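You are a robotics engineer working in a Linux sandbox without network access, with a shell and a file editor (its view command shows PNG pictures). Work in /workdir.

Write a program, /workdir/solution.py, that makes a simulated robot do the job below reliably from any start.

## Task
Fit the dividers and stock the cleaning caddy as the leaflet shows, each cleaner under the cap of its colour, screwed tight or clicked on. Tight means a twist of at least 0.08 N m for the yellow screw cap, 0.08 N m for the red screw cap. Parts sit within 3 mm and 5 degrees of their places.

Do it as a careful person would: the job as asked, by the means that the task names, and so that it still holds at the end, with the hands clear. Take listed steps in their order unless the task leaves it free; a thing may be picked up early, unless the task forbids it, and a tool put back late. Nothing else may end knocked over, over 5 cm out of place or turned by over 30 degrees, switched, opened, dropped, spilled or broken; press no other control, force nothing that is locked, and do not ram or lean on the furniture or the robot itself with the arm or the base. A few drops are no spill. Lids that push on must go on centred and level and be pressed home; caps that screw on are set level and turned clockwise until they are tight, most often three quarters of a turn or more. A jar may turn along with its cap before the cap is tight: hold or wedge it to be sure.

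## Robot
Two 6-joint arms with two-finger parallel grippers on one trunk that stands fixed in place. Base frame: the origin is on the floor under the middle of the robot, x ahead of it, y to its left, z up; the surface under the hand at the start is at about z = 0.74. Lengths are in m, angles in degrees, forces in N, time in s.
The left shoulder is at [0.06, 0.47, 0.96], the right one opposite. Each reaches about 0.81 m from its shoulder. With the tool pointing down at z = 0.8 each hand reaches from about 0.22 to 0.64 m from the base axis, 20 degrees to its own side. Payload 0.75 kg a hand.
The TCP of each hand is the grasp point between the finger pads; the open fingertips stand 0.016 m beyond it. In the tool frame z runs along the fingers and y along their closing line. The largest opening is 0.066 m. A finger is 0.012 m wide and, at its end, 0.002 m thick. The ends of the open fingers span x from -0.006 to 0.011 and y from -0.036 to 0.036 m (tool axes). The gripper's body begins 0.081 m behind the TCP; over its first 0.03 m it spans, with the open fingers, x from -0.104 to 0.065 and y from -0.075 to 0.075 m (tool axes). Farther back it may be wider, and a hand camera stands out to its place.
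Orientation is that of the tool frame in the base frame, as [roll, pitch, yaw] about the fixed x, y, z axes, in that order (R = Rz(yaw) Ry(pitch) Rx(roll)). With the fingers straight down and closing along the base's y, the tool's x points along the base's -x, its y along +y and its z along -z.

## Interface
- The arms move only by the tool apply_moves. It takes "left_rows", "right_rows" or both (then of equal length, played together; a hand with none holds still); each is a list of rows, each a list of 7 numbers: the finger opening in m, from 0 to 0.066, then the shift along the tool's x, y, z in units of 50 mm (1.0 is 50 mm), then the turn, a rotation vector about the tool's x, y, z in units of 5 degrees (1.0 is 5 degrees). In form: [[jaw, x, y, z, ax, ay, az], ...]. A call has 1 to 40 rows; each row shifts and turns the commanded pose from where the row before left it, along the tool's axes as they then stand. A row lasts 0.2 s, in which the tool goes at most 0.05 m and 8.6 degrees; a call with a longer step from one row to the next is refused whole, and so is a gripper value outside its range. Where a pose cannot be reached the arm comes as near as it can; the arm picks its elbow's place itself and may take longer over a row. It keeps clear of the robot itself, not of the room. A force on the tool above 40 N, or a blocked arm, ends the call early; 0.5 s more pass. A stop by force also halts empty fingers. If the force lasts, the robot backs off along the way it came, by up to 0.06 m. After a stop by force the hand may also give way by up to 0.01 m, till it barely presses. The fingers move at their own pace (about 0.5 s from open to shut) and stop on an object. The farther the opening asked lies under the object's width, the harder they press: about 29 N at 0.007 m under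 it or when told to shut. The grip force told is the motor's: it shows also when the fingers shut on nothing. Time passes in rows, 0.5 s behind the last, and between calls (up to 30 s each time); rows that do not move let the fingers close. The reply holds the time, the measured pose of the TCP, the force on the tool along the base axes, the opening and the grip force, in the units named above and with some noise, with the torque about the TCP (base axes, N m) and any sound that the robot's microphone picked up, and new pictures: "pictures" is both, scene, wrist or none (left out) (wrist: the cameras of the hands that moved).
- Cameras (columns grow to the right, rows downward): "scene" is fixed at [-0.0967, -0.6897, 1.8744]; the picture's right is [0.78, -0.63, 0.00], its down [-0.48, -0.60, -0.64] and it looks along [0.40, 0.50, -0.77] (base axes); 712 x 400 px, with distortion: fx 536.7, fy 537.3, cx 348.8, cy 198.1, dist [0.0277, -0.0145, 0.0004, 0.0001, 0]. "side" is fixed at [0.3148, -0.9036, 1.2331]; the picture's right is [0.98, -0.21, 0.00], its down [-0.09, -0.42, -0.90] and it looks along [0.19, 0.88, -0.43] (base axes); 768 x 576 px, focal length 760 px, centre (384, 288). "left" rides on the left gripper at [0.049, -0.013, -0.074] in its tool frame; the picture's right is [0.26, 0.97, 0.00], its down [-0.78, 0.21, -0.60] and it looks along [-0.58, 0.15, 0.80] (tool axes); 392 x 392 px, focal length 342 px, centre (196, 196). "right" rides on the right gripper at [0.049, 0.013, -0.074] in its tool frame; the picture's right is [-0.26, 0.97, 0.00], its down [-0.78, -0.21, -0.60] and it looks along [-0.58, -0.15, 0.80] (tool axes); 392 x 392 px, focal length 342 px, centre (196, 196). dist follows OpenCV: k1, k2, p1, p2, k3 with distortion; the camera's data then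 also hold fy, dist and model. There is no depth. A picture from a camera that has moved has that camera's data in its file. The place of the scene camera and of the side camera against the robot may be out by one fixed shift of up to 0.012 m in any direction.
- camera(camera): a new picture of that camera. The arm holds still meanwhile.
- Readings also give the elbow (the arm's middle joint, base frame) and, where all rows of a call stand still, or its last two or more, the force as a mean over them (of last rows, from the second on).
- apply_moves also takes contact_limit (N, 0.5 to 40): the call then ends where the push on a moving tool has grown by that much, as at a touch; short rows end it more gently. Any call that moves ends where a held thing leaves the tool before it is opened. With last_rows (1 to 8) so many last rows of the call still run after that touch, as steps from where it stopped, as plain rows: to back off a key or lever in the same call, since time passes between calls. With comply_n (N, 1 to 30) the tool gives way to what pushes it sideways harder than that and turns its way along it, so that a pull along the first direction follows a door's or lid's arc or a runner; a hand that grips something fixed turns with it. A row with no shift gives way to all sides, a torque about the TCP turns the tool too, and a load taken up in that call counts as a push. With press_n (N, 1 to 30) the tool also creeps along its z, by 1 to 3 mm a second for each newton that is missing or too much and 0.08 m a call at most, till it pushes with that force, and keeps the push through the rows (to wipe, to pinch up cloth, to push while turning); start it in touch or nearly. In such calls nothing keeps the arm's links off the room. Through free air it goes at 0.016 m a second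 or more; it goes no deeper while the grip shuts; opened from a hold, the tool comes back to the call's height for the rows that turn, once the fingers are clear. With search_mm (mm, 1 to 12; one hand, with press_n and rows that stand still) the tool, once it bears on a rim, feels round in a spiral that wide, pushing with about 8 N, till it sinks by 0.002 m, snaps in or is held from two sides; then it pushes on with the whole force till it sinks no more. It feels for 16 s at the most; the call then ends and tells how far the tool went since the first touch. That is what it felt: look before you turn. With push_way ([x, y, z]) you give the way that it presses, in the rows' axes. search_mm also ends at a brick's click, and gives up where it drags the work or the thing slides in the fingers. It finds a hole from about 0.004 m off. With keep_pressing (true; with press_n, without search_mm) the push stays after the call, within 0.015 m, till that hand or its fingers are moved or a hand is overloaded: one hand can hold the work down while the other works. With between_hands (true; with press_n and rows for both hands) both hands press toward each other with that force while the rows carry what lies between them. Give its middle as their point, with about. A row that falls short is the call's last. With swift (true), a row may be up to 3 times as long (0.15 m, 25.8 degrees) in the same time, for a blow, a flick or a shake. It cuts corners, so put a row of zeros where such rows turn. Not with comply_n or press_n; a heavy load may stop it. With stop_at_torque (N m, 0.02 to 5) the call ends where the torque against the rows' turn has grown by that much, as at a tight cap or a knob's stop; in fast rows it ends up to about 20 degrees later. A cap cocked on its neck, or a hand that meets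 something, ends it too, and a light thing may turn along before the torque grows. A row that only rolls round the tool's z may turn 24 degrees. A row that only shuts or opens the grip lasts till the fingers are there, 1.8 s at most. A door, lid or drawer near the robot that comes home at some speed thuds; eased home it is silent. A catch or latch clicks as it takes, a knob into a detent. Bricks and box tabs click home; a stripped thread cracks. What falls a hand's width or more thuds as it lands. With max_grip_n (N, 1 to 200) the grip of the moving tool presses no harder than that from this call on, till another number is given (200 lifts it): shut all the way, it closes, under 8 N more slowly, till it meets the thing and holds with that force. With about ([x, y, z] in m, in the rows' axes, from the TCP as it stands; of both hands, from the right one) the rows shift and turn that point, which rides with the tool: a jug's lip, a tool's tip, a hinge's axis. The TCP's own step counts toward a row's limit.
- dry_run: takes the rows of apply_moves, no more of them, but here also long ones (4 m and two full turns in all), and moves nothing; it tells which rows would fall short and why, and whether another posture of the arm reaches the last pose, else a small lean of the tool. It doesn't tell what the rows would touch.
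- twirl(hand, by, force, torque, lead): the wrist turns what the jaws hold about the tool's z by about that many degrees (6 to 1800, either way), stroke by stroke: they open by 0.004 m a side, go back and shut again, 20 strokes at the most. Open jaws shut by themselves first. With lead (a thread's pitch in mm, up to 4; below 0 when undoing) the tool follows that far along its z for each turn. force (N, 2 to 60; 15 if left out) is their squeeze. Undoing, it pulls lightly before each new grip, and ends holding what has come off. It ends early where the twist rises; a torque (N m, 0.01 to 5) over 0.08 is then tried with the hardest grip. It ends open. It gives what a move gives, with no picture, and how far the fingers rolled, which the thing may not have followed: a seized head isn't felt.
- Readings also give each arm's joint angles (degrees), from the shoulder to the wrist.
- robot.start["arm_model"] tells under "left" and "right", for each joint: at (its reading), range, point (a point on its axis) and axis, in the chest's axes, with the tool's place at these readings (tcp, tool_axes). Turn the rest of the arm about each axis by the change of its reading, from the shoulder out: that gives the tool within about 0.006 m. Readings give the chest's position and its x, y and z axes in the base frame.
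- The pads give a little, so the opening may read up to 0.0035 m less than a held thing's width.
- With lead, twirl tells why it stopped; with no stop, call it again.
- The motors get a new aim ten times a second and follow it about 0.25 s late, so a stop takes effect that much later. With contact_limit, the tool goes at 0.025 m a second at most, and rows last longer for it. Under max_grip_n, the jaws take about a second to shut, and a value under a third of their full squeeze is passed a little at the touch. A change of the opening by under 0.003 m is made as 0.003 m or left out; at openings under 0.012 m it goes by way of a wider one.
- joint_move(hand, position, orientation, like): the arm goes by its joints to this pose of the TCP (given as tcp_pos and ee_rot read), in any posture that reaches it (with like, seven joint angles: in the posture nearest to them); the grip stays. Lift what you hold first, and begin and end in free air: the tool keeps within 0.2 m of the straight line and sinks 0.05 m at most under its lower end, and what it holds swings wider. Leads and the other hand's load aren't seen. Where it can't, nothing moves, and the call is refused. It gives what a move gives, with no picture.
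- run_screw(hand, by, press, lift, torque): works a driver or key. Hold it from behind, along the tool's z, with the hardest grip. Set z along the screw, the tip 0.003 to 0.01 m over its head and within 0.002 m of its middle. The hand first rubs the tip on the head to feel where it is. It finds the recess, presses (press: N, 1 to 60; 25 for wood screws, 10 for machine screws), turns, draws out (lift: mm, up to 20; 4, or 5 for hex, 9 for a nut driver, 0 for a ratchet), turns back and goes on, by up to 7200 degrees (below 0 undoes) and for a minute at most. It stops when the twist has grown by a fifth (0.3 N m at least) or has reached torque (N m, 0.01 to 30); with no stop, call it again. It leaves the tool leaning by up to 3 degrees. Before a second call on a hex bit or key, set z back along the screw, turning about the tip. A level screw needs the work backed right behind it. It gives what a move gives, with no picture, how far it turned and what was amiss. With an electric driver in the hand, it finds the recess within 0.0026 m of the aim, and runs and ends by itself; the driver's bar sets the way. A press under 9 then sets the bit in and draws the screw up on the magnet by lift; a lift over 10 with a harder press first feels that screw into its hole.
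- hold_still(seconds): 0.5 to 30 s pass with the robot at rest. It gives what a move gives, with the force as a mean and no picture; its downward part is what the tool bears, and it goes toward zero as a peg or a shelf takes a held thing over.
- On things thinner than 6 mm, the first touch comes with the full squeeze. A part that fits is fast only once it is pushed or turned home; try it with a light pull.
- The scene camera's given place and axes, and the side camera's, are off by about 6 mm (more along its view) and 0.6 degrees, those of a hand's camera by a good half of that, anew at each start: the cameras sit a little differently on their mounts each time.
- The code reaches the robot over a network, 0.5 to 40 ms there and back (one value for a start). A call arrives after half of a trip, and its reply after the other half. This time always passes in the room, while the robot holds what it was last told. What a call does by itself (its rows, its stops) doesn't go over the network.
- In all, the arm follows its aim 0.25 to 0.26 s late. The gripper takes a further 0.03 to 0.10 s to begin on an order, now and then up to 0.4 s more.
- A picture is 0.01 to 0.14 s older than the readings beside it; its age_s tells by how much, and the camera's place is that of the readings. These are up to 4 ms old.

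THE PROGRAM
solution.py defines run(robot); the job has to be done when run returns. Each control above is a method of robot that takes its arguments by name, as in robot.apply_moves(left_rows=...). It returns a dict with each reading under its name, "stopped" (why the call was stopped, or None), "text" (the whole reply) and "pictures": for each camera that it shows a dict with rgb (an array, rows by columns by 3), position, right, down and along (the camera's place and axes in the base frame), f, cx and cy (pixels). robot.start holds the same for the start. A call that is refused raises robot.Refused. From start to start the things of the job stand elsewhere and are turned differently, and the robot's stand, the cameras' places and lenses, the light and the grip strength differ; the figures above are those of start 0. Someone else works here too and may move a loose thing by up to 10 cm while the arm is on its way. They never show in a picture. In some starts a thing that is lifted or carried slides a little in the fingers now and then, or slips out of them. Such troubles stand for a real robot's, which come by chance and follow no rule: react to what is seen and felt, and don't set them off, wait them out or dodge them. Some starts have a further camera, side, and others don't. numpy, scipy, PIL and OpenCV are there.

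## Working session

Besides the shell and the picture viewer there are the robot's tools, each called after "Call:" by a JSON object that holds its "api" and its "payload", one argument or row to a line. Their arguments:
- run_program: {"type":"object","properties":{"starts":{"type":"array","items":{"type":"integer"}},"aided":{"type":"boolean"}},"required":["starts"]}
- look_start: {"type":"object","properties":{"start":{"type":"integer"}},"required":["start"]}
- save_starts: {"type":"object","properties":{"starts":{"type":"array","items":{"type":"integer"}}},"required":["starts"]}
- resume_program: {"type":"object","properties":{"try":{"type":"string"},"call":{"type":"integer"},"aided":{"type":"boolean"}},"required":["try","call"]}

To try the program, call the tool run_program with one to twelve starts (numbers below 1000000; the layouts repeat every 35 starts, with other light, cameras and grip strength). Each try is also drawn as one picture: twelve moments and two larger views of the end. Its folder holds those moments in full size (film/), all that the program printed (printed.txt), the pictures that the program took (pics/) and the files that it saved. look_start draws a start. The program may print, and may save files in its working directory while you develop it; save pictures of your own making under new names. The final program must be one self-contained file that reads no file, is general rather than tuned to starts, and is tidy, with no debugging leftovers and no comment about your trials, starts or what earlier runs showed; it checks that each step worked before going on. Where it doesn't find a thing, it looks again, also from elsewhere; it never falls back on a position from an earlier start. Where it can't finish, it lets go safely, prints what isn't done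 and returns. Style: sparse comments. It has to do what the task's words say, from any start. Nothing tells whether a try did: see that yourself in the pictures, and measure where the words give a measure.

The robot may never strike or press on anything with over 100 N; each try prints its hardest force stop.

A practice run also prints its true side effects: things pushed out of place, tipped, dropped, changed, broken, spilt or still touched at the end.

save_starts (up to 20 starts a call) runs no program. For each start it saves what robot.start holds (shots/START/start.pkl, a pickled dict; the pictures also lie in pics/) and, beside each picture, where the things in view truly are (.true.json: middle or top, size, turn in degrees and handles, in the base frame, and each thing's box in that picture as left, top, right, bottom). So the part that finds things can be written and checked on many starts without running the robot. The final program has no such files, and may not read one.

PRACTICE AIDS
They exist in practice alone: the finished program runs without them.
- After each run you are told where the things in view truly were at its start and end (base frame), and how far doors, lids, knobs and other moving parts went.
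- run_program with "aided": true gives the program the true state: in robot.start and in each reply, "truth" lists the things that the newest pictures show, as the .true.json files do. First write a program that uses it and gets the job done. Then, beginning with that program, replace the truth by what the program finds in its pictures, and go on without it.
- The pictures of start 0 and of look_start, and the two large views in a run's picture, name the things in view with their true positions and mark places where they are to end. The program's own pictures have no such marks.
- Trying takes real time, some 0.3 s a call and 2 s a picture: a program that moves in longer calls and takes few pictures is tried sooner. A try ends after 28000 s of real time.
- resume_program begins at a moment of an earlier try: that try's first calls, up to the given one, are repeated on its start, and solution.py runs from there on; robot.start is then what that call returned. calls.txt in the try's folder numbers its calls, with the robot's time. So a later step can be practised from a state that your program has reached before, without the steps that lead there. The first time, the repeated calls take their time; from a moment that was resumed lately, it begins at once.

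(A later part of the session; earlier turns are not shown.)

```bash
cd /workdir && cat src/l_job.py src/i_handle.py
```

```text
BENCH = standing(0.3, 0.03, TABLE, -np.pi / 2)
ATTEMPTS = 9


class Job(Capping):
    """The leaflet's steps, each checked and tried again if need be."""

    tray_place = None

    def hand_for(self, thing):
        return self.left if thing in self.caps + self.dividers else self.right

    def at_bench(self, slack):
        off = gap(self.caddy.where(), BENCH)
        return self.caddy.parent is None and norm(off[:2]) < 0.012 * slack and abs(off[5]) < 6 * DEG * slack

    def fetch_caddy(self, caddy):
        """Bring the caddy to where both hands reach it upright, its label to the front."""
        arm, eye = self.right, self.left
        for _ in range(4):
            if self.at_bench(1):
                return
            if arm.held is None:
                turn = wrap(heading(BENCH) - heading(caddy.where()))
                places = [(200 * f, standing(*BENCH[:3, 3] + (0.05 * f, -0.1 * f, 0), heading(BENCH) - f * turn))
                          for f in (0, 0.3, 0.6, 1)]
                grip, caddy.seat = self.choose(arm, caddy, places, 0.03, 0.03)
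                self.travel(eye, self.home(eye))
                self.pick(arm, caddy, grip, 0.03)
            place, routes = caddy.seat, []
            for x, y, lift in product((0.34, 0.38, 0.3), (-0.04, -0.09, 0.02), (0.03, 0.05)):
                vias = [standing(x, y, TABLE + lift, heading(T)) for T in (caddy.where(), place)]
                path = self.route(arm, [self.holding(arm, T) for T in vias + [raised(place, lift)]], STEADY)
                if path:
                    routes.append((min(0.01, *(self.clearance(arm, arm.reached(q)) for q in path)), path))
            if not routes:
                raise Trouble("the caddy has no way to go")
            print('   caddy room',max(r[0] for r in routes))  # dbg
            self.follow({arm: max(routes, key=lambda route: route[0])[1]})
            if eye.held is None:
                self.post(arm, caddy, caddy.centre(), [self.holding(arm, place), arm.where()])
            self.look(eye, [caddy])
            self.move(arm, self.holding(arm, raised(place, 0.008)), pace=SLOW)
            self.look(eye, [caddy])
            self.move(arm, self.holding(arm, place), pace=0.005, free=False)
            self.let_go(arm, None)
            self.stand(caddy, TABLE, spread(3, 0.2, 0.1, 2))
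            self.watch(caddy)
        raise Trouble("the caddy is not at the work place")

    def bring_in_reach(self, divider):
        """Draw the tray nearer if a slanted grip would jam a divider in its clips; slide it back for the last."""
        arm, last = self.left, self.dividers[2]
        upright = [grip.tool for grip in self.grips(arm, divider) if abs(grip.tool[2, 1]) < 10 * DEG]
        for _ in range(3):
            T, beyond = divider.where(), 0
            away = T[:3, 1] * (1, 1, 0) * np.sign((T[:3, 3] - arm.shoulder) @ T[:3, 1])
            while beyond < 0.1 and all(arm.joints(frame(-beyond * away) @ T @ G, 3 * DEG) is None for G in upright):
                beyond += 0.003
            drawn = (self.tray_place - last.centre()) @ away
            if divider is not last and beyond > 0.01:
                self.slide_tray(-(0.7 * beyond + 0.008) * away)
            elif divider is last and drawn > 0.035:
                self.slide_tray((drawn - 0.02) * away)
            else:
                return

    def lead_in(self, divider):
        """Dip one end into its guide, clear of the wall, and slide it up to the wall so that the other end clears."""
        end, seat = np.sign(inv(divider.pose)[0, 3]) or 1, self.caddy.where() @ divider.seat
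        poses = [frame((end * along, 0, height), about(1, end * dip / divider.half[0]))
                 for height, along, dip in MM * np.array([(72, -3.5, 6), (58, -3.5, 6), (58, 2, 6), (47, 2.5, 3)])]
        return [self.holding(divider.parent, seat @ pose) for pose in poses]

    def fit_divider(self, divider):
        if divider.fallen and divider.parent is None:
            self.retrieve(divider)
        elif divider.origin is None:
            self.bring_in_reach(divider)
        if divider.parent in self.arms and divider.seat is None:
            self.hand_over(divider.parent)
        if not self.seated(divider):
            arm = divider.parent if divider.parent in self.arms else self.left
            self.take(arm, divider, 0.04, DIVIDER_RISE)
            self.bring(arm, DIVIDER_RISE)
            self.line_up(arm, 0.072, 1.8 * MM)
            for height, way in ((0.042, self.lead_in(divider)), (0.022, ()), (0.004, ())):
                self.move(arm, *way, self.over(arm, height), pace=0.004, free=False)
                self.caddy.loosen(spread(2 if way else 1, 0, 0, 0.7))
                divider.slide(0.25)
                self.watch(divider)
                print('   off',self.off(divider,divider.seat)/U)  # dbg
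                off = self.off(divider, divider.seat)
                if off[2] > max(height, 0.022) + 0.01 or norm(off[3:5]) > 3.5 * DEG:
                    raise Trouble(f"the {divider.name} does not go down")
            self.let_go(arm, self.caddy)
            divider.put(divider.seat, spread(1, 2.5, 1.2, 0.7), self.caddy)
            self.watch(divider)
            print('   END off',self.off(divider,divider.seat)/U)  # dbg
            if not self.seated(divider):
                raise Trouble(f"the {divider.name} is not down in its place")
        divider.put(self.seats(divider)[0][1], spread(0.4, 0.3, 0.4, 0.2), self.caddy)
        divider.fast = True

    def off_cell(self, cleaner):
        return self.off(cleaner, self.seats(cleaner)[0][1])

    def in_cell(self, cleaner):
        off = self.off_cell(cleaner)
        return cleaner.parent not in self.arms and norm(off[:2]) < 0.015 and off[2] < 0.01

    def centred(self, cleaner, within):
        off = self.off_cell(cleaner)
        print('   END off',cleaner.name,off/U)  # dbg
        return self.in_cell(cleaner) and norm(off[:2]) < within and abs(off[5]) < within / MM * 1.5 * DEG

    def stock(self, cleaner):
        arm = self.right
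        self.stand_up(arm, cleaner)
        if not self.in_cell(cleaner):
            self.take(arm, cleaner, 0.03, 0.075)
            self.bring(arm, 0.075)
            cleaner.slide(0.4)
            self.watch(cleaner)
            self.bring(arm, 0.075)
            self.line_up(arm, 0.073, 3 * MM)
            for height, pace in ((0.04, 0.005), (0.007, SLOW)):
                self.move(arm, self.over(arm, height), pace=pace, free=False)
                self.caddy.loosen(spread(1, 0, 0, 0.5))
                print('   in',self.off(cleaner,cleaner.seat)/U)  # dbg
                if self.off(cleaner, cleaner.seat)[2] > height + 0.01:
                    raise Trouble(f"the {cleaner.name} does not go down")
            self.set_down(arm)
        self.centred(cleaner, MM)  # dbg
        if not self.in_cell(cleaner):
            raise Trouble(f"the {cleaner.name} is not in its cell")
        cleaner.hand_to(self.caddy)

    def centre(self, cleaner):
        """Lift a closed cleaner a little by its cap, and stand it square in the middle of its cell."""
        tries, lead = 0, np.zeros(3)
        while not self.centred(cleaner, (1.6 + 0.12 * tries) * MM):
            if tries == 4:
                raise Trouble(f"the {cleaner.name} is not in the middle of its cell")
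            if tries:  # aim off by a part of the last miss
                miss = self.off_cell(cleaner)[:3] @ self.caddy.where()[:3, :3] * (1, 1, 0)
                lead -= np.clip(0.4 * miss, -1.5 * MM, 1.5 * MM)
            self.take(self.left, cleaner, 0.007, 0.007)
            cleaner.seat = frame(lead) @ cleaner.seat
            self.bring(self.left, 0.007)
            self.set_down(self.left)
            tries += 1

    def inspect(self, caddy):
        """Measure the stocked caddy from four sides, and put right what the fingers have nudged."""
        closed = [cleaner for cleaner, cap in zip(self.cleaners, self.caps) if cap.fast]
        for k in range(4):
            self.stand(caddy, TABLE, spread(3, 0.2, 0.02, 2))
            for cleaner in closed:
                self.stand(cleaner, CADDY_FLOOR, spread(2, 0.3, 0.02, 2))
                self.fasten(self.cap_on(cleaner))
            found = set()
            for arm, turn in product(self.arms, (35, -35)):
                target = carry(caddy.where(), (0.03 * arm.side, 0, 0.08))
                self.travel(arm, self.vantage(arm, target, self.bearing(arm, target) + turn * DEG, -10 * DEG, 0.27))
                found |= {thing for thing, share in self.look(arm, [caddy, *self.caps]).items() if share > GOOD_FIT}
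            for thing in [caddy, *closed]:
                if not found & {thing, self.cap_on(thing)}:
                    raise Trouble(f"the {thing.name} is not seen where it should be")
            astray = [cleaner for cleaner in closed if not self.centred(cleaner, (1.75 + 0.15 * k) * MM)]
            if not astray:
                return
            for cleaner in astray:
                self.centre(cleaner)
        raise Trouble("not every cleaner stays in the middle of its cell")

    def after_slip(self, arm):
        """An open cleaner may still hang by its neck; any other load is taken to stand below the fingers."""
        thing = arm.held
        if thing in self.cleaners and not self.cap_on(thing) and arm.width > 5 * MM:
            slid = thing.height - 0.007 - carry(inv(thing.pose), TIP)[2]
            thing.pose, arm.gripped = thing.pose @ frame(-slid * UP), arm.width
            thing.slide(1)
            if thing.where()[2, 3] > TABLE + TRAY + 0.012:
                return
        print(f"the {thing.name} slipped out")
        arm.held, thing.fallen = None, thing in self.dividers
        thing.hand_to(None)
        self.stand(thing, TABLE if thing is self.caddy else TABLE + TRAY, spread(10, 2, 0.2, 10))

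    def come_clear(self):
        """Let go of what has slipped or was missed, and raise both hands."""
        for arm in self.arms:
            if arm.slipped():
                self.after_slip(arm)
        for arm in self.arms:
            if arm.held is None:
                self.jaws(arm, arm.width + 0.011)
            self.back_off(arm, 0.03 if arm.where()[2, 3] > 0.88 else 0.06)
            if arm.held is None:
                self.jaws(arm, OPEN)

    def free_hand(self, arm):
        (self.hand_over if arm.held.fallen else self.put_back)(arm)

    def recover(self, thing, afresh):
        """Find the thing and its host again; afresh, a held thing gets a new grip, and a divider may have fallen."""
        self.come_clear()
        if afresh:
            if thing in self.dividers and thing.parent not in self.arms:
                thing.fallen = True
                thing.hand_to(None)
            for arm in [arm for arm in self.arms if arm.held]:
                self.free_hand(arm)
            for arm in self.arms:
                self.belief.fade(arm.slots[:12], 1, ARM_ERRORS / 3)
        for lost in dict.fromkeys([self.caddy, self.host(thing), thing]):
            if not any(map(lost.rides_on, self.arms)) and not (self.cap_on(lost) if lost.parent else lost.fallen):
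                self.seek(self.hand_for(lost), lost)
        if thing is not self.caddy and not self.at_bench(4) and not any(map(self.in_cell, self.cleaners)):
            if self.right.held not in (None, self.caddy):
                self.free_hand(self.right)
            self.fetch_caddy(self.caddy)

    def attempt(self, step, thing):
        self.sides, self.failed = [], []
        for k in range(ATTEMPTS):
            try:
                if k:
                    self.recover(thing, afresh=k % 3 == 0)
                step(thing)
                return True
            except (Trouble, np.linalg.LinAlgError) as trouble:
                print(f"trouble: {trouble}")
                tr(self,thing.name.split()[0])  # dbg
        return False

    def prepare(self, _):
        self.survey()
        for thing in self.things:
            if thing.pose is None:
                self.seek(self.hand_for(thing), thing)
        self.find_label()
        self.tray_place = self.dividers[2].centre()

    def steps(self):
        """What to do, with what, how it is called, and whether the later steps depend on it."""
        yield self.prepare, self.caddy, "find the things", True
        yield self.fetch_caddy, self.caddy, "bring the caddy to the work place", True
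        for divider in self.dividers:
            yield self.fit_divider, divider, f"fit the {divider.name}", True
        for cleaner in self.cleaners:
            yield self.stock, cleaner, f"stock the {cleaner.name}", True
        for cleaner, cap in zip(self.cleaners, self.caps):
            yield self.screw_on if cap.kind == "screw cap" else self.click_on, cap, f"close the {cleaner.name}", False
            if cap.fast:
                yield self.centre, cleaner, f"centre the {cleaner.name}", False
        yield self.inspect, self.caddy, "check the stocked caddy", False

    def empty_hands(self):
        self.come_clear()
        for arm in self.arms:
            with suppress(Trouble):
                if arm.held and not arm.held.fallen:
                    self.put_back(arm)
            if arm.held:
                down = [arm.jaw, *(arm.where()[:3, :3].T @ -UP * 0.1).tolist(), 0, 0, 0]
                self.call("apply_moves", **{arm.name + "_rows": [down] * 40}, contact_limit=15)
                arm.aim = arm.read
                self.release(arm, None)
                self.back_off(arm, 0.08)

    def work(self):
        """Go through the steps and take the hands away; returns what is left undone."""
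        undone, stuck = [], False
        for step, thing, name, needed in self.steps():
            if stuck:
                undone.append(name)
            elif not self.attempt(step, thing):
                undone.append(name)
                try:
                    self.empty_hands()
                    stuck = needed
                except Trouble:
                    stuck = True
        for arm in self.arms:
            try:
                self.travel(arm, self.home(arm))
            except Trouble:
                undone.append(f"take the {arm.name} hand away")
        return undone


def run(robot):
    undone = Job(robot).work()
    print("not done: " + "; ".join(undone) if undone else "the caddy is stocked")
PAD = np.array([1.5, 0, 6]) * MM
TIP = np.array([3.5, 0, 14.9]) * MM
SQUEEZE = {"push cap": 14}
GRIP_HEIGHTS = {"bottle": (75, 80), "shaker": (76,), "can": (88,)}
DIVIDER_RISE, STAND_OFF = 0.086, 0.07
Grip = namedtuple("Grip", "cost tool point width opening")


def gripping(cost, point, R, width, opening, pad=PAD):
    point = np.array(point, float)
    return Grip(cost, frame(point - R @ pad, R), point, width, opening)


class Handling(Search):
    """Choosing grips, and picking things up and letting them go."""

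    def __init__(self, robot):
        super().__init__(robot)
        self.failed = []

    def grips(self, arm, thing):
        """Ways to take a thing, as tool poses in the thing's frame."""
        if thing is self.caddy:
            spots, rolls = (0, 12, -12), (0, 5, -5, 10, -10)
            for side, x, yaw, lean, roll in product((1, -1), spots, (0, 180), range(-10, 41, 10), rolls):
                yield gripping(abs(x) + abs(lean) + 5 * abs(roll), np.array([x, side * 68, 49]) * MM,
                               pointing(yaw * DEG, lean * DEG, roll * DEG), 3 * MM, 0.03)
        elif thing.kind == "divider":
            spots = (0, 18, 55, 70, 82) if thing is self.dividers[0] else (18, 32, 45)
            rolls, opening, corner = range(-36, 37, 3), 0.02, thing.half[0] / MM - 9
            if thing.fallen:
                spots, rolls, opening = (*spots, corner), range(-25, 26, 5), 0.028
            for x, side, yaw, lean, roll in product(spots, (1, -1), (0, 180), range(0, 41, 10), rolls):
                yield gripping(0.12 * x + 25 * (x == corner) + 0.3 * lean + 2 * abs(roll), (side * x * MM, 0, 0.045),
                               pointing(yaw * DEG, lean * DEG, roll * DEG), 3 * MM, opening)
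        else:
            piece = self.cap_on(thing) or thing
            base, width = heading(thing.where()), 2 * piece.half[0]
            heights = GRIP_HEIGHTS.get(piece.kind, (max(12, 700 * piece.height),))
            foot = 0 if piece is thing else piece.pose[2, 3]
            yaws = base + np.arange(4) * np.pi / 2 if piece.kind == "bottle" else np.radians(np.arange(-180, 180, 15))
            rolls = (0, 3, -3) if piece in self.cleaners else (0,)
            for height, yaw, lean, roll, slack in product(heights, yaws, range(0, 36, 5), rolls, (18, 9)):
                turn = abs(wrap(yaw - self.bearing(arm, thing.centre()))) / DEG
                regrip = 100 if lean and thing.kind == "screw cap" else 0
                yield gripping(height - heights[0] + lean + regrip + 6 * abs(roll) + 0.2 * turn + 2 * (18 - slack),
                               UP * (foot + height * MM), pointing(yaw - base, lean * DEG, roll * DEG),
                               width, min(OPEN, width + slack * MM), PAD * UP if piece.kind == "screw cap" else PAD)

    def taking(self, thing, grip):
        """The tool's pose for a grip. A divider's lean is not followed: held so, it would jam in its clips."""
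        T = thing.where()
        if thing in self.dividers and tilt(T) < (8 if thing.fallen else 90) * DEG:
            T = standing(*carry(T, grip.point), heading(T)) @ frame(-grip.point)
        return T @ grip.tool

    @staticmethod
    def backed(thing, tool, distance):
        """The tool on its way to a grip: above it, or back along the fingers if the thing may lie aslant."""
        return tool @ frame(-distance * UP) if thing.fallen or thing.lies() else raised(tool, distance)

    def hand_room(self, T, jaw, thing):
        points = hand_skin(round(jaw, 3), 0.004 if thing in self.dividers else 0.009)
        return self.room(carry(T, points), [thing, self.cap_on(thing)])

    def squared(self, thing, tool, point):
        """The tool's pose on the thing once the fingers have squeezed it square."""
        across = tool[:3, 1] * (1, 1, 0)
        if thing.kind in ("caddy", "divider", "bottle") and not self.cap_on(thing):
            across = np.rint(across / np.abs(across).max() * 0.7)
        turn = np.cross(tool[:3, 1], across / norm(across))
        R = rot(turn * np.arcsin(norm(turn)) / max(norm(turn), 1e-9)) @ tool[:3, :3]
        return frame(point - R @ (carry(inv(tool), point) * (1, 0, 1)), R)

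    def too_low(self, tool):
        """Whether the hand's body comes near the tray, or near whatever stands beside the tray."""
        points = carry(inv(self.rack.pose) @ tool, np.vstack([solid.verts for solid in GRIPPER]))
        return (points[:, 2] < np.where((np.abs(points[:, :2]) < 0.135).all(1), 0.025, 0.075)).any()

    def placings(self, arm, thing, grip, places, rise, spare):
        """The places at which a grip has room and reach, each as (cost, grip, place)."""
        options, held = [], self.squared(thing, grip.tool, grip.point)
        for extra, place in places:
            tool = place @ held
            if arm.joints(tool, 4 * DEG) is not None and arm.joints(raised(tool, rise), 2 * DEG) is not None:
                tool = raised(tool, 0.022 if thing.fallen else 0.006 if thing.kind == "divider" else 0)
                room = min(spare, self.hand_room(tool, min(OPEN, grip.width + 0.01), thing))
                if room > MM:
                    options.append((grip.cost + extra + 4 * max(0, 7 - room / MM), grip, place))
        return options

    def easiest(self, arm, thing, grips, places, lift, rise):
        """The easiest grip that has room and reach where the thing stands, and at one of its places if it has any."""
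        options = []
        for tool in self.failed:
            grips = [grip._replace(cost=grip.cost + 30 * (tool[:3, 0] @ grip.tool[:3, 0] > 0.75)
                                   + 20 * (thing.fallen and abs((tool - grip.tool)[0, 3]) < 6 * MM)) for grip in grips]
        for grip in sorted(grips, key=lambda grip: grip.cost):
            if options and grip.cost > min(option[0] for option in options):
                break
            tool = self.taking(thing, grip)
            if arm.joints(tool, 3 * DEG) is None or arm.joints(raised(tool, lift)) is None:
                continue
            openings = np.linspace(grip.opening, grip.width, 3 if thing in self.dividers else 1)
            spare = min(self.hand_room(tool, opening, thing) for opening in openings)
            if spare > MM and not (thing.fallen and self.too_low(tool)):
                options += self.placings(arm, thing, grip, places, rise, spare) if places else [(grip.cost, grip, None)]
        return min(options, key=lambda option: option[0])[1:] if options else None

    def choose(self, arm, thing, places, lift, rise):
        choice = self.easiest(arm, thing, self.grips(arm, thing), places, lift, rise)
        if choice is None:
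            raise Trouble(f"no grip on the {thing.name} is in reach")
        return choice

    def reach_for(self, arm, thing, grip):
        """Look at a thing from close by and bring the open fingers down around it."""
        hover = STAND_OFF if thing.fallen or thing.lies() else max(thing.height - grip.point[2], 0.008) + 0.03
        arm.jaw = OPEN
        self.travel(arm, self.drawn_in(arm, self.backed(thing, self.taking(thing, grip), hover)))
        thing.loosen(spread(2, 0.2, 1.5 if thing.kind == "divider" else 0, 1))
        pic = self.shoot(arm)
        shares = self.observe(arm, pic, self.known(), [thing])
        seen = max(shares.get(thing, 0), shares.get(self.cap_on(thing), 0)) > GOOD_FIT
        if len(self.failed) > 1 or thing.fallen:  # in poor light, or among its like, its paint has to do
            seen = seen or self.filled(arm.camera.where(), pic, thing, thing.where())[1] > 0.7
        self.failed.append(grip.tool)
        if not seen:
            raise Trouble(f"the {thing.name} is not where it was")
        arm.jaw = grip.opening
        tool = self.leaned(arm, self.taking(thing, grip), carry(thing.where(), grip.point))
        self.move(arm, self.drawn_in(arm, self.backed(thing, tool, hover - 0.014)), pace=SLOW)
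        self.move(arm, tool, pace=SLOW)
        if arm.where()[2, 3] > tool[2, 3] + (0.004 if arm.force[2] > 15 else 0.009):
            raise Trouble(f"the fingers do not come down around the {thing.name}")
        self.settle(arm, tool, within=2.5 * MM, tries=0 if thing.parent in self.arms else 2)
        self.failed.pop()
        return tool

    def grasp(self, arm, thing, grip):
        tool = self.reach_for(arm, thing, grip)
        if thing.kind == "divider":  # tip it about its foot, or it would lever its tray along
            arm.jaw, foot = 0.009, carry(inv(tool) @ thing.where(), grip.point * (1, 1, 0.2))
            self.move(arm, tool @ frame((0, foot[1], 0)), pace=SLOW)
        self.jaws(arm, 0, max_grip_n=SQUEEZE.get((self.cap_on(thing) or thing).kind, 200))
        if not grip.width - 5 * MM < arm.width < grip.width + 6 * MM or arm.width < MM:
            raise Trouble(f"the fingers missed the {thing.name}")
        thing.origin = thing.where()
        thing.hand_to(arm)
        thing.pose = inv(self.squared(thing, inv(thing.pose), grip.point))
        arm.held, arm.gripped = thing, min(arm.width, grip.width)
        thing.slide(1, spread(1.5, 1.5, 0.1 if self.cap_on(thing) else 0.6 if thing in self.cleaners else 2, 1.5))

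    def pick(self, arm, thing, grip, lift):
        on_tray = thing.parent is None
        self.grasp(arm, thing, grip)
        for other in self.loose(self.things) if on_tray else ():  # the tray may have shifted
            if other is not self.caddy and (other in self.cleaners) == (thing in self.cleaners):
                other.loosen(spread(6, 0, 0, 2) if thing.kind == "divider" else spread(1, 0, 0, 0.3))
        lifted = self.drawn_in(arm, raised(arm.where(), lift))
        self.move(arm, lifted, pace=0.015)
        if thing in self.dividers and arm.where()[2, 3] < lifted[2, 3] - 0.014:
            self.failed.append(grip.tool)
            self.lower_back(arm)
            raise Trouble(f"the {thing.name} sticks")

    def holding(self, arm, pose):
        """The tool's pose that puts its load at this pose."""
        return self.leaned(arm, pose @ inv(arm.held.pose), pose[:3, 3])

    def release(self, arm, parent):
        thing, arm.held = arm.held, None
        thing.hand_to(parent)
        self.jaws(arm, arm.width + 0.011)
        return thing

    def let_go(self, arm, parent, height=0.05):
        self.release(arm, parent)
        self.move(arm, self.drawn_in(arm, raised(arm.where(), height)), pace=0.015)
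        self.jaws(arm, OPEN)

    @staticmethod
    def stand(thing, z, sigmas):
        thing.put(standing(*thing.pose[:2, 3], z, heading(thing.pose)), sigmas, thing.parent)

    def put_back(self, arm):
        self.travel(arm, self.holding(arm, raised(arm.held.origin, 0.02)))
        self.look(arm, [arm.held])
        self.lower_back(arm)

    def lower_back(self, arm):
        thing = arm.held
        self.move(arm, self.holding(arm, thing.origin), pace=0.005, free=False)
        self.let_go(arm, None)
        thing.put(thing.origin, spread(4, 1, 0.5, 4))

    def press(self, arm, point, forces, sound):
        """Push straight down with the fingertips, harder from one force to the next until the sound is heard."""
        options = []
        for turn in range(-90, 91, 30):
            R = pointing(self.bearing(arm, point) + turn * DEG)
            tool = self.leaned(arm, frame(point - R @ TIP, R), point)
            if arm.joints(tool, -DEG) is not None:
                room = min(0.015, self.hand_room(raised(tool, 0.02), 0.012, None), self.apart(arm, tool) / 2)
                options.append((room - abs(turn) * 2e-5, tool))
        if not options:
            raise Trouble(f"the {arm.name} hand does not reach that far")
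        tool, arm.jaw = max(options, key=lambda option: option[0])[1], 0.012
        self.travel(arm, self.drawn_in(arm, raised(tool, 0.02)))
        self.move(arm, raised(tool, 0.005), pace=0.005)
        self.settle(arm, raised(tool, 0.005), TIP, 1.5 * MM)
        q = arm.joints(tool, -3 * DEG)
        give, reached = arm.give(q, TIP, -UP), 0
        for force in forces:
            self.follow({arm: [q + f * give for f in [*np.linspace(reached, force, 6), force, force]]}, free=False)
            print('     pressed',force,gap(tool,arm.where())/U)  # dbg
            reached = force
            if sound in self.heard:
                break
        way_up = [arm.joints(self.drawn_in(arm, raised(tool, dz)), -5 * DEG) for dz in (0.01, 0.02, 0.035)]
        self.follow({arm: [q + f * give for f in np.linspace(reached, 0, 6)] + way_up}, free=False)
        self.jaws(arm, OPEN)

    def slide_tray(self, shift):
        """Slide the tray of dividers and caps, with the fingers astride its nearest divider."""
        arm, handle, load = self.left, self.dividers[2], self.loose(self.dividers + self.caps)
        grip, _ = self.choose(arm, handle, [], 0.03, 0.03)
        tool = frame(shift + 0.006 * shift / norm(shift)) @ self.reach_for(arm, handle, grip)
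        arm.jaw = 0.012
        self.move(arm, self.leaned(arm, tool, tool[:3, 3]), pace=0.005, free=False)
        self.rack.pose = frame(shift) @ self.rack.pose
        for thing in load:
            thing.doubted = True
            if thing in self.dividers:
                thing.put(frame(shift) @ thing.pose, spread(6, 1, 2, 4))
        self.jaws(arm, 0.026)
        self.back_off(arm, 0.05)
        for thing in load:
            if thing.doubted and not thing.fallen:
                self.seek(arm, thing)
```

```bash
cd /workdir && cat x10.py devrun.py build.py; cat src/h_search.py
```

```text
# the dev program tips each cleaner and opens the fingers early in the carry, so that it falls over
_out=sys.stdout
def say(*a): print(*a);print(*a,file=_out)
_follow,_attempt,_release=Job.follow,Job.attempt,Job.release
PLAN={};DROPS=2
def truth(s):
    T={}
    for c in('scene','right'):
        r=s.robot.robot.camera(camera=c);s.robot.n+=1;s.robot.L.append(('camera',{},{}))
        for t in r.get('truth',()): T[(t['name'],tuple(t['centre']))]=t
    return list(T.values())
def follow(s,paths,free=True):
    for arm in paths:
        d=arm.held
        if d and PLAN.get(d) and d.seat is not None and len(paths[arm])>6 and norm((d.where()-d.origin)[:3,3])<0.06 and not s.cap_on(d):
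            PLAN[d]-=1
            for k in range(3000):
                p=np.r_[s.rng.uniform(.36,.62),s.rng.uniform(-.46,-.14),TABLE+d.height/2+s.rng.uniform(.03,.045)];a=s.rng.uniform(0,2*np.pi)
                P=frame(p,rot(np.array([np.cos(a),np.sin(a),0])*52*DEG)@about(2,s.rng.uniform(0,7)))@frame(-d.middle);T=P@inv(d.pose)
                if arm.joints(T,5*DEG) is not None and s.clearance(arm,T)>.004 and s.room(carry(T,hand_skin(OPEN)),[d])>.02: break
            _follow(s,{arm:s.way_to(arm,T)});s.jaws(arm,OPEN);s.call('hold_still',seconds=1.5);arm.held=None
            s.move(arm,s.drawn_in(arm,raised(arm.where(),.06)));s.jaws(arm,0);arm.held=d
            t=[t for t in truth(s) if d.name.startswith(tname(t['name']))]
            say('DROP',d.paint,*[(t['centre'],t['tilt']) for t in t],s.robot.n)
            raise Trouble('TEST drop')
    _follow(s,paths,free)
def attempt(s,step,thing):
    checkpoint(s,'%03d'%s.robot.n);ok=_attempt(s,step,thing)
    (print if ok else say)('===',step.__name__,thing.name,ok,'call',s.robot.n)
    return ok
def release(s,arm,parent):
    if arm.held in s.cleaners and parent is None: print('   RELEASE est',arm.held.centre()/MM,tilt(arm.held.where())/DEG);tr(s,arm.held.name)
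    return _release(s,arm,parent)
Job.follow,Job.attempt,Job.release=follow,attempt,release
def run(robot):
    sys.stdout=open('full.txt','w');instrument(Job);job=Job(Logged(robot));job.rng=rng=np.random.default_rng(int(abs(robot.start['left_tcp_pos'][0])*1e4))
    for d in job.cleaners: PLAN[d]=DROPS
    try:
        for step,thing,_,_ in job.steps():
            if thing in job.caps: break
            if thing in job.dividers: continue
            if not job.attempt(step,thing): job.empty_hands()
        for arm in job.arms: job.travel(arm,job.home(arm))
    finally:
        dump(job);sys.stdout.close();sys.stdout=_out
        import collections
        print(dict(collections.Counter(l.strip()[9:70] for l in open('full.txt') if l.startswith('trouble'))))
import pickle,time,os,sys
from PIL import Image,ImageDraw
np.set_printoptions(suppress=True,linewidth=200,formatter={'float':lambda x:'%6.2f'%x})
U=np.repeat([MM,DEG],3)
_src=open('/workdir/lib.py').read();exec(_src[_src.index('def tname'):_src.index('class _U')])
class Logged:
    def __init__(s,robot,n=0): s.robot=robot;s.start=robot.start;s.Refused=robot.Refused;s.n=n;s.L=[('start',{},robot.start)];s.last=robot.start;s.truth={};s.note(robot.start)
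    def note(s,r):
        s.last=r
    def __getattr__(s,name):
        def f(**kw):
            r=getattr(s.robot,name)(**kw);s.n+=1;s.L.append((name,kw,r));s.note(r)
            odd=[l for l in r['text'].split('\n') if l and not l.startswith(('left_','right_','chest','t:')) and 'joints allow' not in l and not(name=='camera' and 'png' in l)]
            if name!='camera':
                odd=[l for l in odd if not l.startswith(('stops so far','stopped:'))]
                hs=[h for h in('left','right') if h+'_rows' in kw or kw.get('hand')==h]
                print(f"[{s.n}] {r['t']:.0f}s",name if name!='apply_moves' else max(len(kw.get(h+'_rows',())) for h in hs),{k:v for k,v in kw.items() if 'rows' not in k and name!='joint_move' and k!='max_grip_n'} or '',*[f"{h[0]} {r[h+'_tcp_pos']} w{r[h+'_grip_width']} g{r[h+'_grasp_force']} F{r[h+'_contact_force']}" for h in hs],r['stopped'] or '',odd or '')
            return r
        return f
def instrument(cls):
    obs,mv=cls.observe,cls.move
    def observe(s,arm,pic,things,focus):
        sh=obs(s,arm,pic,things,focus);print(f'   [{s.robot.n}] {arm.name} sees',' '.join(f"{t.name.replace(' ','_')[:10]}:{v:.2f}" for t,v in sh.items()))
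        if SAVE:
            im=overlay(s,arm,pic,1.25);ImageDraw.Draw(im).text((3,3),f'{s.robot.n} {arm.name}',fill=(255,0,0));os.makedirs('ov',exist_ok=True);im.save(f'ov/{s.robot.n:03d}{arm.name[0]}.jpg',quality=90)
        return sh
    def move(s,arm,*goals,**kw):
        mv(s,arm,*goals,**kw);print('        miss',gap(goals[-1],arm.where())/U,'sag',arm.sag/DEG)
    cls.observe,cls.move=observe,move
SAVE=True
class _P(pickle.Pickler):
    def persistent_id(s,o):
        if isinstance(o,type) and globals().get(o.__name__) is o and o.__module__==_P.__module__: return o.__name__
        if isinstance(o,Logged): return 'None'
class _U(pickle.Unpickler):
    def persistent_load(s,n): return globals().get(n)
def checkpoint(job,tag):
    _P(open(f'ck_{tag}.pkl','wb')).dump((job.robot.n,job));print('=== checkpoint',tag,'call',job.robot.n)
def restore(robot,path):
    n,job=_U(open('/workdir/runs/'+path,'rb')).load();job.robot=Logged(robot,n);return job
def dump(job):
    for k in range(0,len(job.robot.L),60): pickle.dump(job.robot.L[k:k+60],open('log_%04d.pkl'%k,'wb'))
def tr(job,*names):
    if 'truth' not in job.robot.start: return
    r=job.robot.robot.camera(camera='scene');job.robot.n+=1;job.robot.L.append(('camera',{},r))
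    for t in r.get('truth',()):
        if any(n in t['name'] for n in names): print('      TRUE',*[v if k in('name','centre') else f'{k}={v}' for k,v in t.items() if k not in('box','size','handles')])

def judge(job):
    if 'truth' not in job.robot.start: return
    T={}
    for c in('scene','left','right'):
        r=job.robot.robot.camera(camera=c);job.robot.n+=1;job.robot.L.append(('camera',{},r))
        for t in r.get('truth',()): T[(t['name'],tuple(t['centre']))]=t
    c=[t for t in T.values() if 'caddy' in t['name']][0];F=standing(*c['centre'][:2],TABLE,c['yaw']*DEG)
    print('JUDGE caddy',c['centre'],c['yaw'],'est',job.caddy.centre(),heading(job.caddy.where())/DEG)
    for t in T.values():
        p=carry(inv(F),t['centre'])/MM
        if norm(p[:2])<130 and t is not c: print('JUDGE  %-18s'%t['name'],p,'yaw',int(wrap(t['yaw']-c['yaw'],360)),'tilt',t['tilt'],'foot',round((t['foot_top_z'][0]-TABLE)/MM))
import glob,sys
def source(debug=True):
    s='\n\n'.join(open(f).read().rstrip()+'\n' for f in sorted(glob.glob('/workdir/src/*.py')))
    return s if debug else '\n'.join(l for l in s.split('\n') if not l.endswith('# dbg'))
if __name__=='__main__':
    s=source(len(sys.argv)>1)
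    for extra in sys.argv[1:]: s+='\n\n'+open(extra).read()
    open('/workdir/solution.py','w').write(s);compile(s,'solution.py','exec');print(len(s.split('\n')),'lines')
# views over the table: the point in their middle, and the hand's turn and lean in degrees
SURVEY = {"left": ((0.54, 0.13, 0), (0.47, 0.27, -10), (0.45, 0.08, 15), (0.65, 0.15, -45, 10)),
          "right": ((0.55, -0.38, 0), (0.56, -0.35, 35), (0.52, -0.13, 0), (0.52, -0.1, -35))}


class Search(Body):
    """Finding the things."""

    def __init__(self, robot):
        super().__init__(robot)
        self.label_known = False

    def overview(self, arm, x, y, turn=0, lean=-8):
        target = np.array([x, y, TABLE + 0.03])
        return self.vantage(arm, target, self.bearing(arm, target) + turn * DEG, lean * DEG, 0.38)

    def study(self, arm, pic, wanted):
        if any(divider.pose is None or divider in wanted for divider in self.racked()):
            self.find_rack(arm, pic)
        shares = self.observe(arm, pic, self.known(), self.things)
        missing = [thing for thing in self.loose(self.caps + self.cleaners) if thing.pose is None or thing.doubted]
        for thing in dict.fromkeys(missing + wanted):
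            if shares.get(thing, 0) < GOOD_FIT and self.find(arm, pic, thing):
                shares[thing] = 1.0
        return shares

    def find_rack(self, arm, pic):
        """In their tray's clips the dividers hide each other's borders, so they are first found as one."""
        clips = {divider: y for divider, y in zip(self.dividers, CLIPS) if divider in self.racked()}
        before, self.rack.solids = {divider: divider.pose for divider in clips}, rack_shape(clips)
        for divider in clips:
            divider.pose = None
        found = self.find(arm, pic, self.rack)
        for divider, y in clips.items():
            divider.pose = before[divider]
            if found:
                divider.put(standing(0, y * MM, 0), spread(1.5, 0.5, 0.7, 0.5), self.rack)
                divider.hand_to(None)

    def calibrate(self, arm, shots):
        """The fingers show where the camera sits on the hand; the picture that agrees best with the rest is used."""
        fits = []
        for pic in shots:
            arm.took(pic)
            fits.append(self.fit_fingers(arm, pic))
        fits = [fit for fit in fits if fit[2] and fit[2].share > 0.6]
        if fits:
            self.belief.fuse(*min(fits, key=lambda a: sum(norm((a[2].step - b[2].step)[:3]) for b in fits)))

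    def survey(self):
        """Look over the table. The pictures are gone through twice, as the first pass finds the wrists' errors."""
        shots = {arm: [] for arm in self.arms}
        for arm in self.arms:
            arm.jaw = OPEN
        for k in range(4):
            self.follow({arm: self.way_to(arm, self.overview(arm, *SURVEY[arm.name][k])) for arm in self.arms})
            for arm in self.arms:
                shots[arm].append(self.snap(arm))
        for arm in self.arms:
            arm.gains = white_balance(shots[arm])
            shots[arm] = [Picture(data, arm.gains) for data in shots[arm]]
            self.calibrate(arm, shots[arm])
        prior = self.belief.P.copy()
        for _ in range(2):
            self.belief.P, self.label_known = prior.copy(), False
            for thing in [*self.things, self.rack]:
                thing.pose = None
            for arm in self.arms:
                arm.errors[[0, *range(6, 18)]] = 0
            for k in range(4):
                for arm in self.arms:
                    arm.took(shots[arm][k])
                for arm in self.arms:
                    self.study(arm, shots[arm][k], [self.caddy] if self.caddy.pose is None else [])
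                    self.read_label(arm, shots[arm][k])

    def read_label(self, arm, pic):
        side = self.label_side(arm, pic) if self.caddy.pose is not None and not self.label_known else 0
        if side:
            self.label_known = True
            self.caddy.pose = self.caddy.pose @ standing(0, 0, 0, (side < 0) * np.pi)

    def seek(self, arm, thing):
        """Look for a thing around its last known place, then all over the table."""
        arm = self.other(arm) if arm.held else arm
        spots = [] if thing.pose is None else [(*thing.centre()[:2], turn) for turn in (0, 40, -40)]
        tries = [(arm, spot) for spot in spots + list(SURVEY[arm.name])]
        tries += [(each, (x, -y * each.side, turn)) for each in (arm, self.other(arm))
                  for x, y, turn in product((0.55, 0.33), (0.1, 0.28, 0.45), (-25, 25))]
        for each, spot in tries:
            if each.held:
                continue
            try:
                self.travel(each, self.overview(each, *spot))
            except Trouble:
                continue
            if self.study(each, self.shoot(each), [thing]).get(thing, 0) > GOOD_FIT:
                return
        raise Trouble(f"the {thing.name} cannot be found")

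    def find_label(self):
        arm = self.right
        for k in range(6):
            if self.label_known:
                return
            T = self.caddy.where()
            facing = heading(T) + np.pi / 2
            facing = wrap(facing - self.bearing(arm, T[:3, 3]), np.pi) + self.bearing(arm, T[:3, 3]) + (k % 2) * np.pi
            eye = arm if k < 4 else self.left
            try:
                self.travel(eye, self.vantage(eye, self.caddy.centre(), wrap(facing), 0, 0.28 + 0.04 * (k // 2)))
            except Trouble:
                continue
            pic = self.shoot(eye)
            self.study(eye, pic, [self.caddy])
            self.read_label(eye, pic)
        if not self.label_known:
            raise Trouble("the caddy's label cannot be seen")
```

```bash
cd /workdir && cat s.sh g.sh; ./g.sh 050 'trouble|DROP|righting|=== s' 200 | head -150
```

```text
#!/bin/bash
# s.sh RUN from to [width]
awk -v a=$2 -v b=$3 'match($0,/^ *\[[0-9]+\]/){s=substr($0,RSTART,RLENGTH);gsub(/[^0-9]/,"",s);n=s+0} n>=a&&n<=b' $(ls runs/$1*/full.txt 2>/dev/null || ls runs/$1*/printed.txt) | grep -v "^        miss\|joint_move" | sed 's/  */ /g' | cut -c1-${4:-170}
#!/bin/bash
grep -E "^===.*False|trouble|slipped|meet|heard|stopped|UNDONE|Error|${2:-xxxx}" $(ls runs/$1*/full.txt 2>/dev/null || ls runs/$1*/printed.txt) | cut -c1-${3:-200}
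runs/050_start4053/full.txt:[20] 34s 40  r [0.401, -0.1364, 0.8398] w0.0 g22.4 F[0.0, -1.0, -0.8] stopped in row 10 (right hand): the held thing left the tool; the commanded pose is now the measured o
runs/050_start4053/full.txt:trouble: stopped on the way: stopped in row 10 (right hand): the held thing left the tool; the commanded pose is now the measured one
runs/050_start4053/full.txt:the caddy slipped out
runs/050_start4053/full.txt:DROP yellow ([0.334, -0.267, 0.767], 90) 65
runs/050_start4053/full.txt:trouble: TEST drop
runs/050_start4053/full.txt:the yellow bottle slipped out
runs/050_start4053/full.txt:   righting 43 [  0.00   0.00  60.00] 35.44578389729071 35.557102016836765 [  0.33  -0.33   0.77] 90.0 [ 47.98  18.22 147.24 -137.11  22.89 146.45] [ 48.19  38.12 100.26 -2
runs/050_start4053/full.txt:trouble: the right hand has no way to go
runs/050_start4053/full.txt:   righting 43 [  0.00   0.00  60.00] 35.44578389729071 35.37927435039975 [  0.33  -0.33   0.77] 90.0 [ 47.78  18.34 147.14 -137.40  22.86 146.47] [ 48.09  38.06 100.20 -22
runs/050_start4053/full.txt:trouble: the right hand has no way to go
runs/050_start4053/full.txt:   righting 43 [  0.00   0.00  60.00] 35.44578389729067 35.274023428216644 [  0.33  -0.33   0.77] 90.0 [ 47.71  18.47 147.07 -137.45  22.85 146.46] [ 48.02  38.03 100.30 -2
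runs/050_start4053/full.txt:trouble: the right hand has no way to go
runs/050_start4053/full.txt:   righting 43 [  0.00   0.00  60.00] 35.44578389729059 35.23925137095195 [  0.33  -0.33   0.77] 90.0 [ 47.72  18.53 147.06 -137.45  22.90 146.49] [ 48.01  38.02 100.34 -22
runs/050_start4053/full.txt:trouble: the right hand has no way to go
runs/050_start4053/full.txt:   righting 43 [  0.00   0.00  60.00] 35.44578389729061 35.249042094844704 [  0.33  -0.33   0.77] 90.0 [ 47.75  18.56 147.11 -137.54  22.93 146.62] [ 48.01  38.03 100.38 -2
runs/050_start4053/full.txt:trouble: the right hand has no way to go
runs/050_start4053/full.txt:   righting 43 [  0.00   0.00  60.00] 35.44578389729059 35.25098710676201 [  0.33  -0.33   0.77] 90.0 [ 47.76  18.60 147.13 -137.46  22.85 146.53] [ 47.97  38.11 100.36 -22
runs/050_start4053/full.txt:trouble: the right hand has no way to go
runs/050_start4053/full.txt:   righting 43 [  0.00   0.00  60.00] 35.44578389729059 35.23292041575456 [  0.33  -0.33   0.77] 90.0 [ 47.77  18.72 147.14 -137.76  22.99 146.82] [ 47.95  38.12 100.40 -22
runs/050_start4053/full.txt:trouble: the right hand has no way to go
runs/050_start4053/full.txt:   righting 43 [  0.00   0.00  60.00] 35.44578389729055 35.242445377533876 [  0.33  -0.33   0.77] 90.0 [ 47.79  18.69 147.13 -137.60  22.97 146.68] [ 47.93  38.12 100.39 -2
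runs/050_start4053/full.txt:trouble: the right hand has no way to go
runs/050_start4053/full.txt:=== stock yellow bottle False call 194
runs/050_start4053/full.txt:DROP blue ([0.412, -0.281, 0.772], 103) 216
runs/050_start4053/full.txt:trouble: TEST drop
runs/050_start4053/full.txt:the blue can slipped out
runs/050_start4053/full.txt:trouble: no grip on the blue can is in reach
runs/050_start4053/full.txt:trouble: no grip on the blue can is in reach
runs/050_start4053/full.txt:trouble: no grip on the blue can is in reach
runs/050_start4053/full.txt:trouble: no grip on the blue can is in reach
runs/050_start4053/full.txt:trouble: no grip on the blue can is in reach
runs/050_start4053/full.txt:trouble: no grip on the blue can is in reach
runs/050_start4053/full.txt:trouble: no grip on the blue can is in reach
runs/050_start4053/full.txt:trouble: no grip on the blue can is in reach
runs/050_start4053/full.txt:=== stock blue can False call 345
runs/050_start4053/full.txt:DROP orange ([0.329, -0.417, 0.765], 90) 369
runs/050_start4053/full.txt:trouble: TEST drop
runs/050_start4053/full.txt:the orange can slipped out
runs/050_start4053/full.txt:   righting 56 [  0.00   0.00  60.00] 25.900717854778925 63.20058757985926 [  0.37  -0.43   0.74] 0.0 [ -4.72  15.80 147.71  75.26  23.01  51.97] [-22.37  37.13 115.78  49.
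runs/050_start4053/full.txt:DROP orange ([0.413, -0.184, 0.765], 90) 418
runs/050_start4053/full.txt:trouble: TEST drop
runs/050_start4053/full.txt:the orange can slipped out
runs/050_start4053/full.txt:   righting 51 [  0.00   0.00  60.00] 30.731642874211477 60.52453529771575 [  0.33  -0.43   0.74] 0.0 [ 27.19  40.75  92.78  33.43  57.04  67.50] [-18.37  36.22 114.78  35.
runs/050_start4053/full.txt:=== stock orange can True call 477
runs/050_start4053/full.txt:DROP green ([0.41, -0.178, 0.788], 0) 491
runs/050_start4053/full.txt:trouble: TEST drop
runs/050_start4053/full.txt:the green shaker slipped out
runs/050_start4053/full.txt:DROP green ([0.507, -0.12, 0.767], 90) 518
runs/050_start4053/full.txt:trouble: TEST drop
runs/050_start4053/full.txt:the green shaker slipped out
runs/050_start4053/full.txt:   righting 30 [  0.00   0.00  60.00] 29.99999999999999 59.85109025858768 [  0.33  -0.43   0.74] 0.0 [ 50.99  62.74  46.50 -33.06  78.32 -75.05] [-23.66  32.08 124.73  46.5
runs/050_start4053/full.txt:=== stock green shaker True call 575
runs/050_start4053/full.txt:DROP purple ([0.517, -0.313, 0.771], 90) 589
runs/050_start4053/full.txt:trouble: TEST drop
runs/050_start4053/full.txt:the purple shaker slipped out
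runs/050_start4053/full.txt:trouble: the purple shaker is not where it was
runs/050_start4053/full.txt:trouble: the purple shaker is not where it was
runs/050_start4053/full.txt:trouble: the purple shaker is not where it was
runs/050_start4053/full.txt:trouble: the purple shaker is not where it was
runs/050_start4053/full.txt:trouble: the purple shaker is not where it was
runs/050_start4053/full.txt:trouble: the purple shaker is not where it was
runs/050_start4053/full.txt:trouble: the purple shaker is not where it was
runs/050_start4053/full.txt:trouble: the purple shaker is not where it was
runs/050_start4053/full.txt:=== stock purple shaker False call 710
runs/050_start4053/full.txt:DROP red ([0.413, -0.231, 0.799], 44) 732
runs/050_start4053/full.txt:trouble: TEST drop
runs/050_start4053/full.txt:the red bottle slipped out
runs/050_start4053/full.txt:DROP red ([0.401, -0.135, 0.767], 90) 763
runs/050_start4053/full.txt:trouble: TEST drop
runs/050_start4053/full.txt:the red bottle slipped out
runs/050_start4053/full.txt:   righting 50 [  0.00   0.00  60.00] 9.999999999999975 9.93237889604046 [  0.29  -0.49   0.77] 90.0 [ 49.75  36.86  93.78 -15.25  43.99  61.76] [ 18.96  11.40 143.24 -21.7
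runs/050_start4053/full.txt:   righting 15 [  0.00   0.00  60.00] 45.0 45.30872098485081 [  0.29  -0.43   0.74] 0.0 [ 38.86  28.95 130.36 -42.55  58.98 157.08] [-24.20  18.70 140.77  48.32  55.96  18.
runs/050_start4053/full.txt:=== stock red bottle True call 843
runs/050_start4055/full.txt:DROP yellow ([0.366, -0.112, 0.796], 0) 44
runs/050_start4055/full.txt:trouble: TEST drop
runs/050_start4055/full.txt:the yellow bottle slipped out
runs/050_start4055/full.txt:DROP yellow ([0.623, -0.183, 0.767], 90) 72
runs/050_start4055/full.txt:trouble: TEST drop
runs/050_start4055/full.txt:the yellow bottle slipped out
runs/050_start4055/full.txt:   righting 75 [  0.00   0.00  60.00] 15.000000000000043 15.465769570369881 [  0.33  -0.33   0.77] 90.0 [ 26.94  63.34  40.79  -0.00  61.05   5.58] [ 29.52  18.66 130.72  3
runs/050_start4055/full.txt:   righting 15 [  0.00   0.00  60.00] 44.999999999999986 45.181519663695916 [  0.33  -0.27   0.74] 0.0 [ 51.12  42.54  96.19 -25.41  80.98 161.23] [ 11.02  19.71 137.36  78
runs/050_start4055/full.txt:=== stock yellow bottle True call 157
runs/050_start4055/full.txt:DROP blue ([0.209, -0.197, 0.765], 90) 171
runs/050_start4055/full.txt:trouble: TEST drop
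runs/050_start4055/full.txt:the blue can slipped out
runs/050_start4055/full.txt:trouble: no grip on the blue can is in reach
runs/050_start4055/full.txt:trouble: no grip on the blue can is in reach
runs/050_start4055/full.txt:trouble: no grip on the blue can is in reach
runs/050_start4055/full.txt:trouble: no grip on the blue can is in reach
runs/050_start4055/full.txt:trouble: no grip on the blue can is in reach
runs/050_start4055/full.txt:trouble: no grip on the blue can is in reach
runs/050_start4055/full.txt:trouble: no grip on the blue can is in reach
runs/050_start4055/full.txt:trouble: no grip on the blue can is in reach
runs/050_start4055/full.txt:=== stock blue can False call 326
runs/050_start4055/full.txt:DROP orange ([0.513, -0.153, 0.765], 90) 349
runs/050_start4055/full.txt:trouble: TEST drop
runs/050_start4055/full.txt:the orange can slipped out
runs/050_start4055/full.txt:   righting 15 [  0.00   0.00  60.00] 45.0 39.61269707786247 [  0.33  -0.27   0.74] 0.0 [ 42.31  40.17 101.29 -95.40  21.07 123.35] [ 14.20  16.93 137.38  74.13  39.64  46.
runs/050_start4055/full.txt:DROP orange ([0.322, -0.202, 0.765], 90) 396
runs/050_start4055/full.txt:trouble: TEST drop
runs/050_start4055/full.txt:the orange can slipped out
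runs/050_start4055/full.txt:   righting 15 [  0.00   0.00  60.00] 45.000000000000014 48.243465623510936 [  0.33  -0.27   0.74] 0.0 [ 57.36  47.92  84.77 -22.99  87.42 160.71] [ 10.15  20.41 139.55  85
runs/050_start4055/full.txt:=== stock orange can True call 454
runs/050_start4055/full.txt:DROP green ([0.6, -0.35, 0.771], 90) 469
runs/050_start4055/full.txt:trouble: TEST drop
runs/050_start4055/full.txt:the green shaker slipped out
runs/050_start4055/full.txt:trouble: no grip on the green shaker is in reach
runs/050_start4055/full.txt:trouble: no grip on the green shaker is in reach
runs/050_start4055/full.txt:trouble: no grip on the green shaker is in reach
runs/050_start4055/full.txt:trouble: no grip on the green shaker is in reach
runs/050_start4055/full.txt:trouble: no grip on the green shaker is in reach
runs/050_start4055/full.txt:trouble: no grip on the green shaker is in reach
runs/050_start4055/full.txt:trouble: no grip on the green shaker is in reach
runs/050_start4055/full.txt:trouble: no grip on the green shaker is in reach
runs/050_start4055/full.txt:=== stock green shaker False call 598
runs/050_start4055/full.txt:DROP purple ([0.528, -0.125, 0.767], 90) 622
runs/050_start4055/full.txt:trouble: TEST drop
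runs/050_start4055/full.txt:the purple shaker slipped out
runs/050_start4055/full.txt:   righting 77 [  0.00   0.00  60.00] 28.43154566032229 64.69704990203844 [  0.33  -0.27   0.74] 0.0 [ 47.16  62.31  46.43 -29.61  73.47 -46.03] [  4.97  36.05 120.96  64.7
runs/050_start4055/full.txt:DROP purple ([0.382, -0.252, 0.788], 0) 670
runs/050_start4055/full.txt:trouble: TEST drop
runs/050_start4055/full.txt:the purple shaker slipped out
runs/050_start4055/full.txt:=== stock purple shaker True call 707
runs/050_start4055/full.txt:DROP red ([0.513, -0.329, 0.771], 90) 721
runs/050_start4055/full.txt:trouble: TEST drop
runs/050_start4055/full.txt:the red bottle slipped out
runs/050_start4055/full.txt:   righting 15 [  0.00   0.00  60.00] 44.999999999999986 45.009275218431355 [  0.33  -0.27   0.74] 0.0 [ 33.99  52.04  74.51 -41.26  78.88 136.33] [ 11.64  19.76 136.80  77
runs/050_start4055/full.txt:DROP red ([0.464, -0.41, 0.81], 31) 768
runs/050_start4055/full.txt:trouble: TEST drop
runs/050_start4055/full.txt:the red bottle slipped out
runs/050_start4055/full.txt:trouble: the fingers missed the red bottle
runs/050_start4055/full.txt:   righting 15 [  0.00   0.00  60.00] 45.0 45.31594244462067 [  0.33  -0.27   0.74] 0.0 [-13.37  37.17 107.82  56.00  58.29 -132.65] [ 11.32  20.05 136.62  78.19  45.56  38
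runs/050_start4055/full.txt:=== stock red bottle True call 857
runs/050_start4056/full.txt:DROP yellow ([0.338, -0.347, 0.767], 90) 51
runs/050_start4056/full.txt:trouble: TEST drop
runs/050_start4056/full.txt:the yellow bottle slipped out
runs/050_start4056/full.txt:   righting 33 [  0.00   0.00  60.00] 45.313018790884044 45.37285596097612 [  0.33  -0.27   0.74] 0.0 [ 50.69  23.30 147.39 -93.19  42.50 155.47] [ 11.13  20.76 134.85  76.
runs/050_start4056/full.txt:DROP yellow ([0.398, -0.393, 0.777], 84) 98
runs/050_start4056/full.txt:trouble: TEST drop
runs/050_start4056/full.txt:the yellow bottle slipped out
runs/050_start4056/full.txt:   righting 65 [  0.00   0.00  74.00] 46.238756092964955 40.23331495111545 [  0.33  -0.27   0.74] 0.0 [-13.20  36.45 108.23  45.52  68.97  12.88] [ 54.09   9.37 144.87 -91.
runs/050_start4056/full.txt:=== stock yellow bottle True call 158
runs/050_start4056/full.txt:DROP blue ([0.374, -0.169, 0.765], 90) 172
runs/050_start4056/full.txt:trouble: TEST drop
runs/050_start4056/full.txt:the blue can slipped out
runs/050_start4056/full.txt:   righting 15 [  0.00   0.00  60.00] 45.000000000000014 40.749179106390756 [  0.33  -0.27   0.74] 0.0 [ 61.16  42.03  97.88 -46.87  62.71 131.90] [ 14.12  17.52 137.04  78
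runs/050_start4056/full.txt:DROP blue ([0.399, -0.181, 0.765], 90) 220
runs/050_start4056/full.txt:trouble: TEST drop
runs/050_start4056/full.txt:the blue can slipped out
runs/050_start4056/full.txt:   righting 15 [  0.00   0.00  60.00] 45.000000000000014 41.59395056386321 [  0.33  -0.27   0.74] 0.0 [ 20.37  39.02 106.02  67.30  51.78 -136.70] [ 21.17  13.11 147.78 120
```

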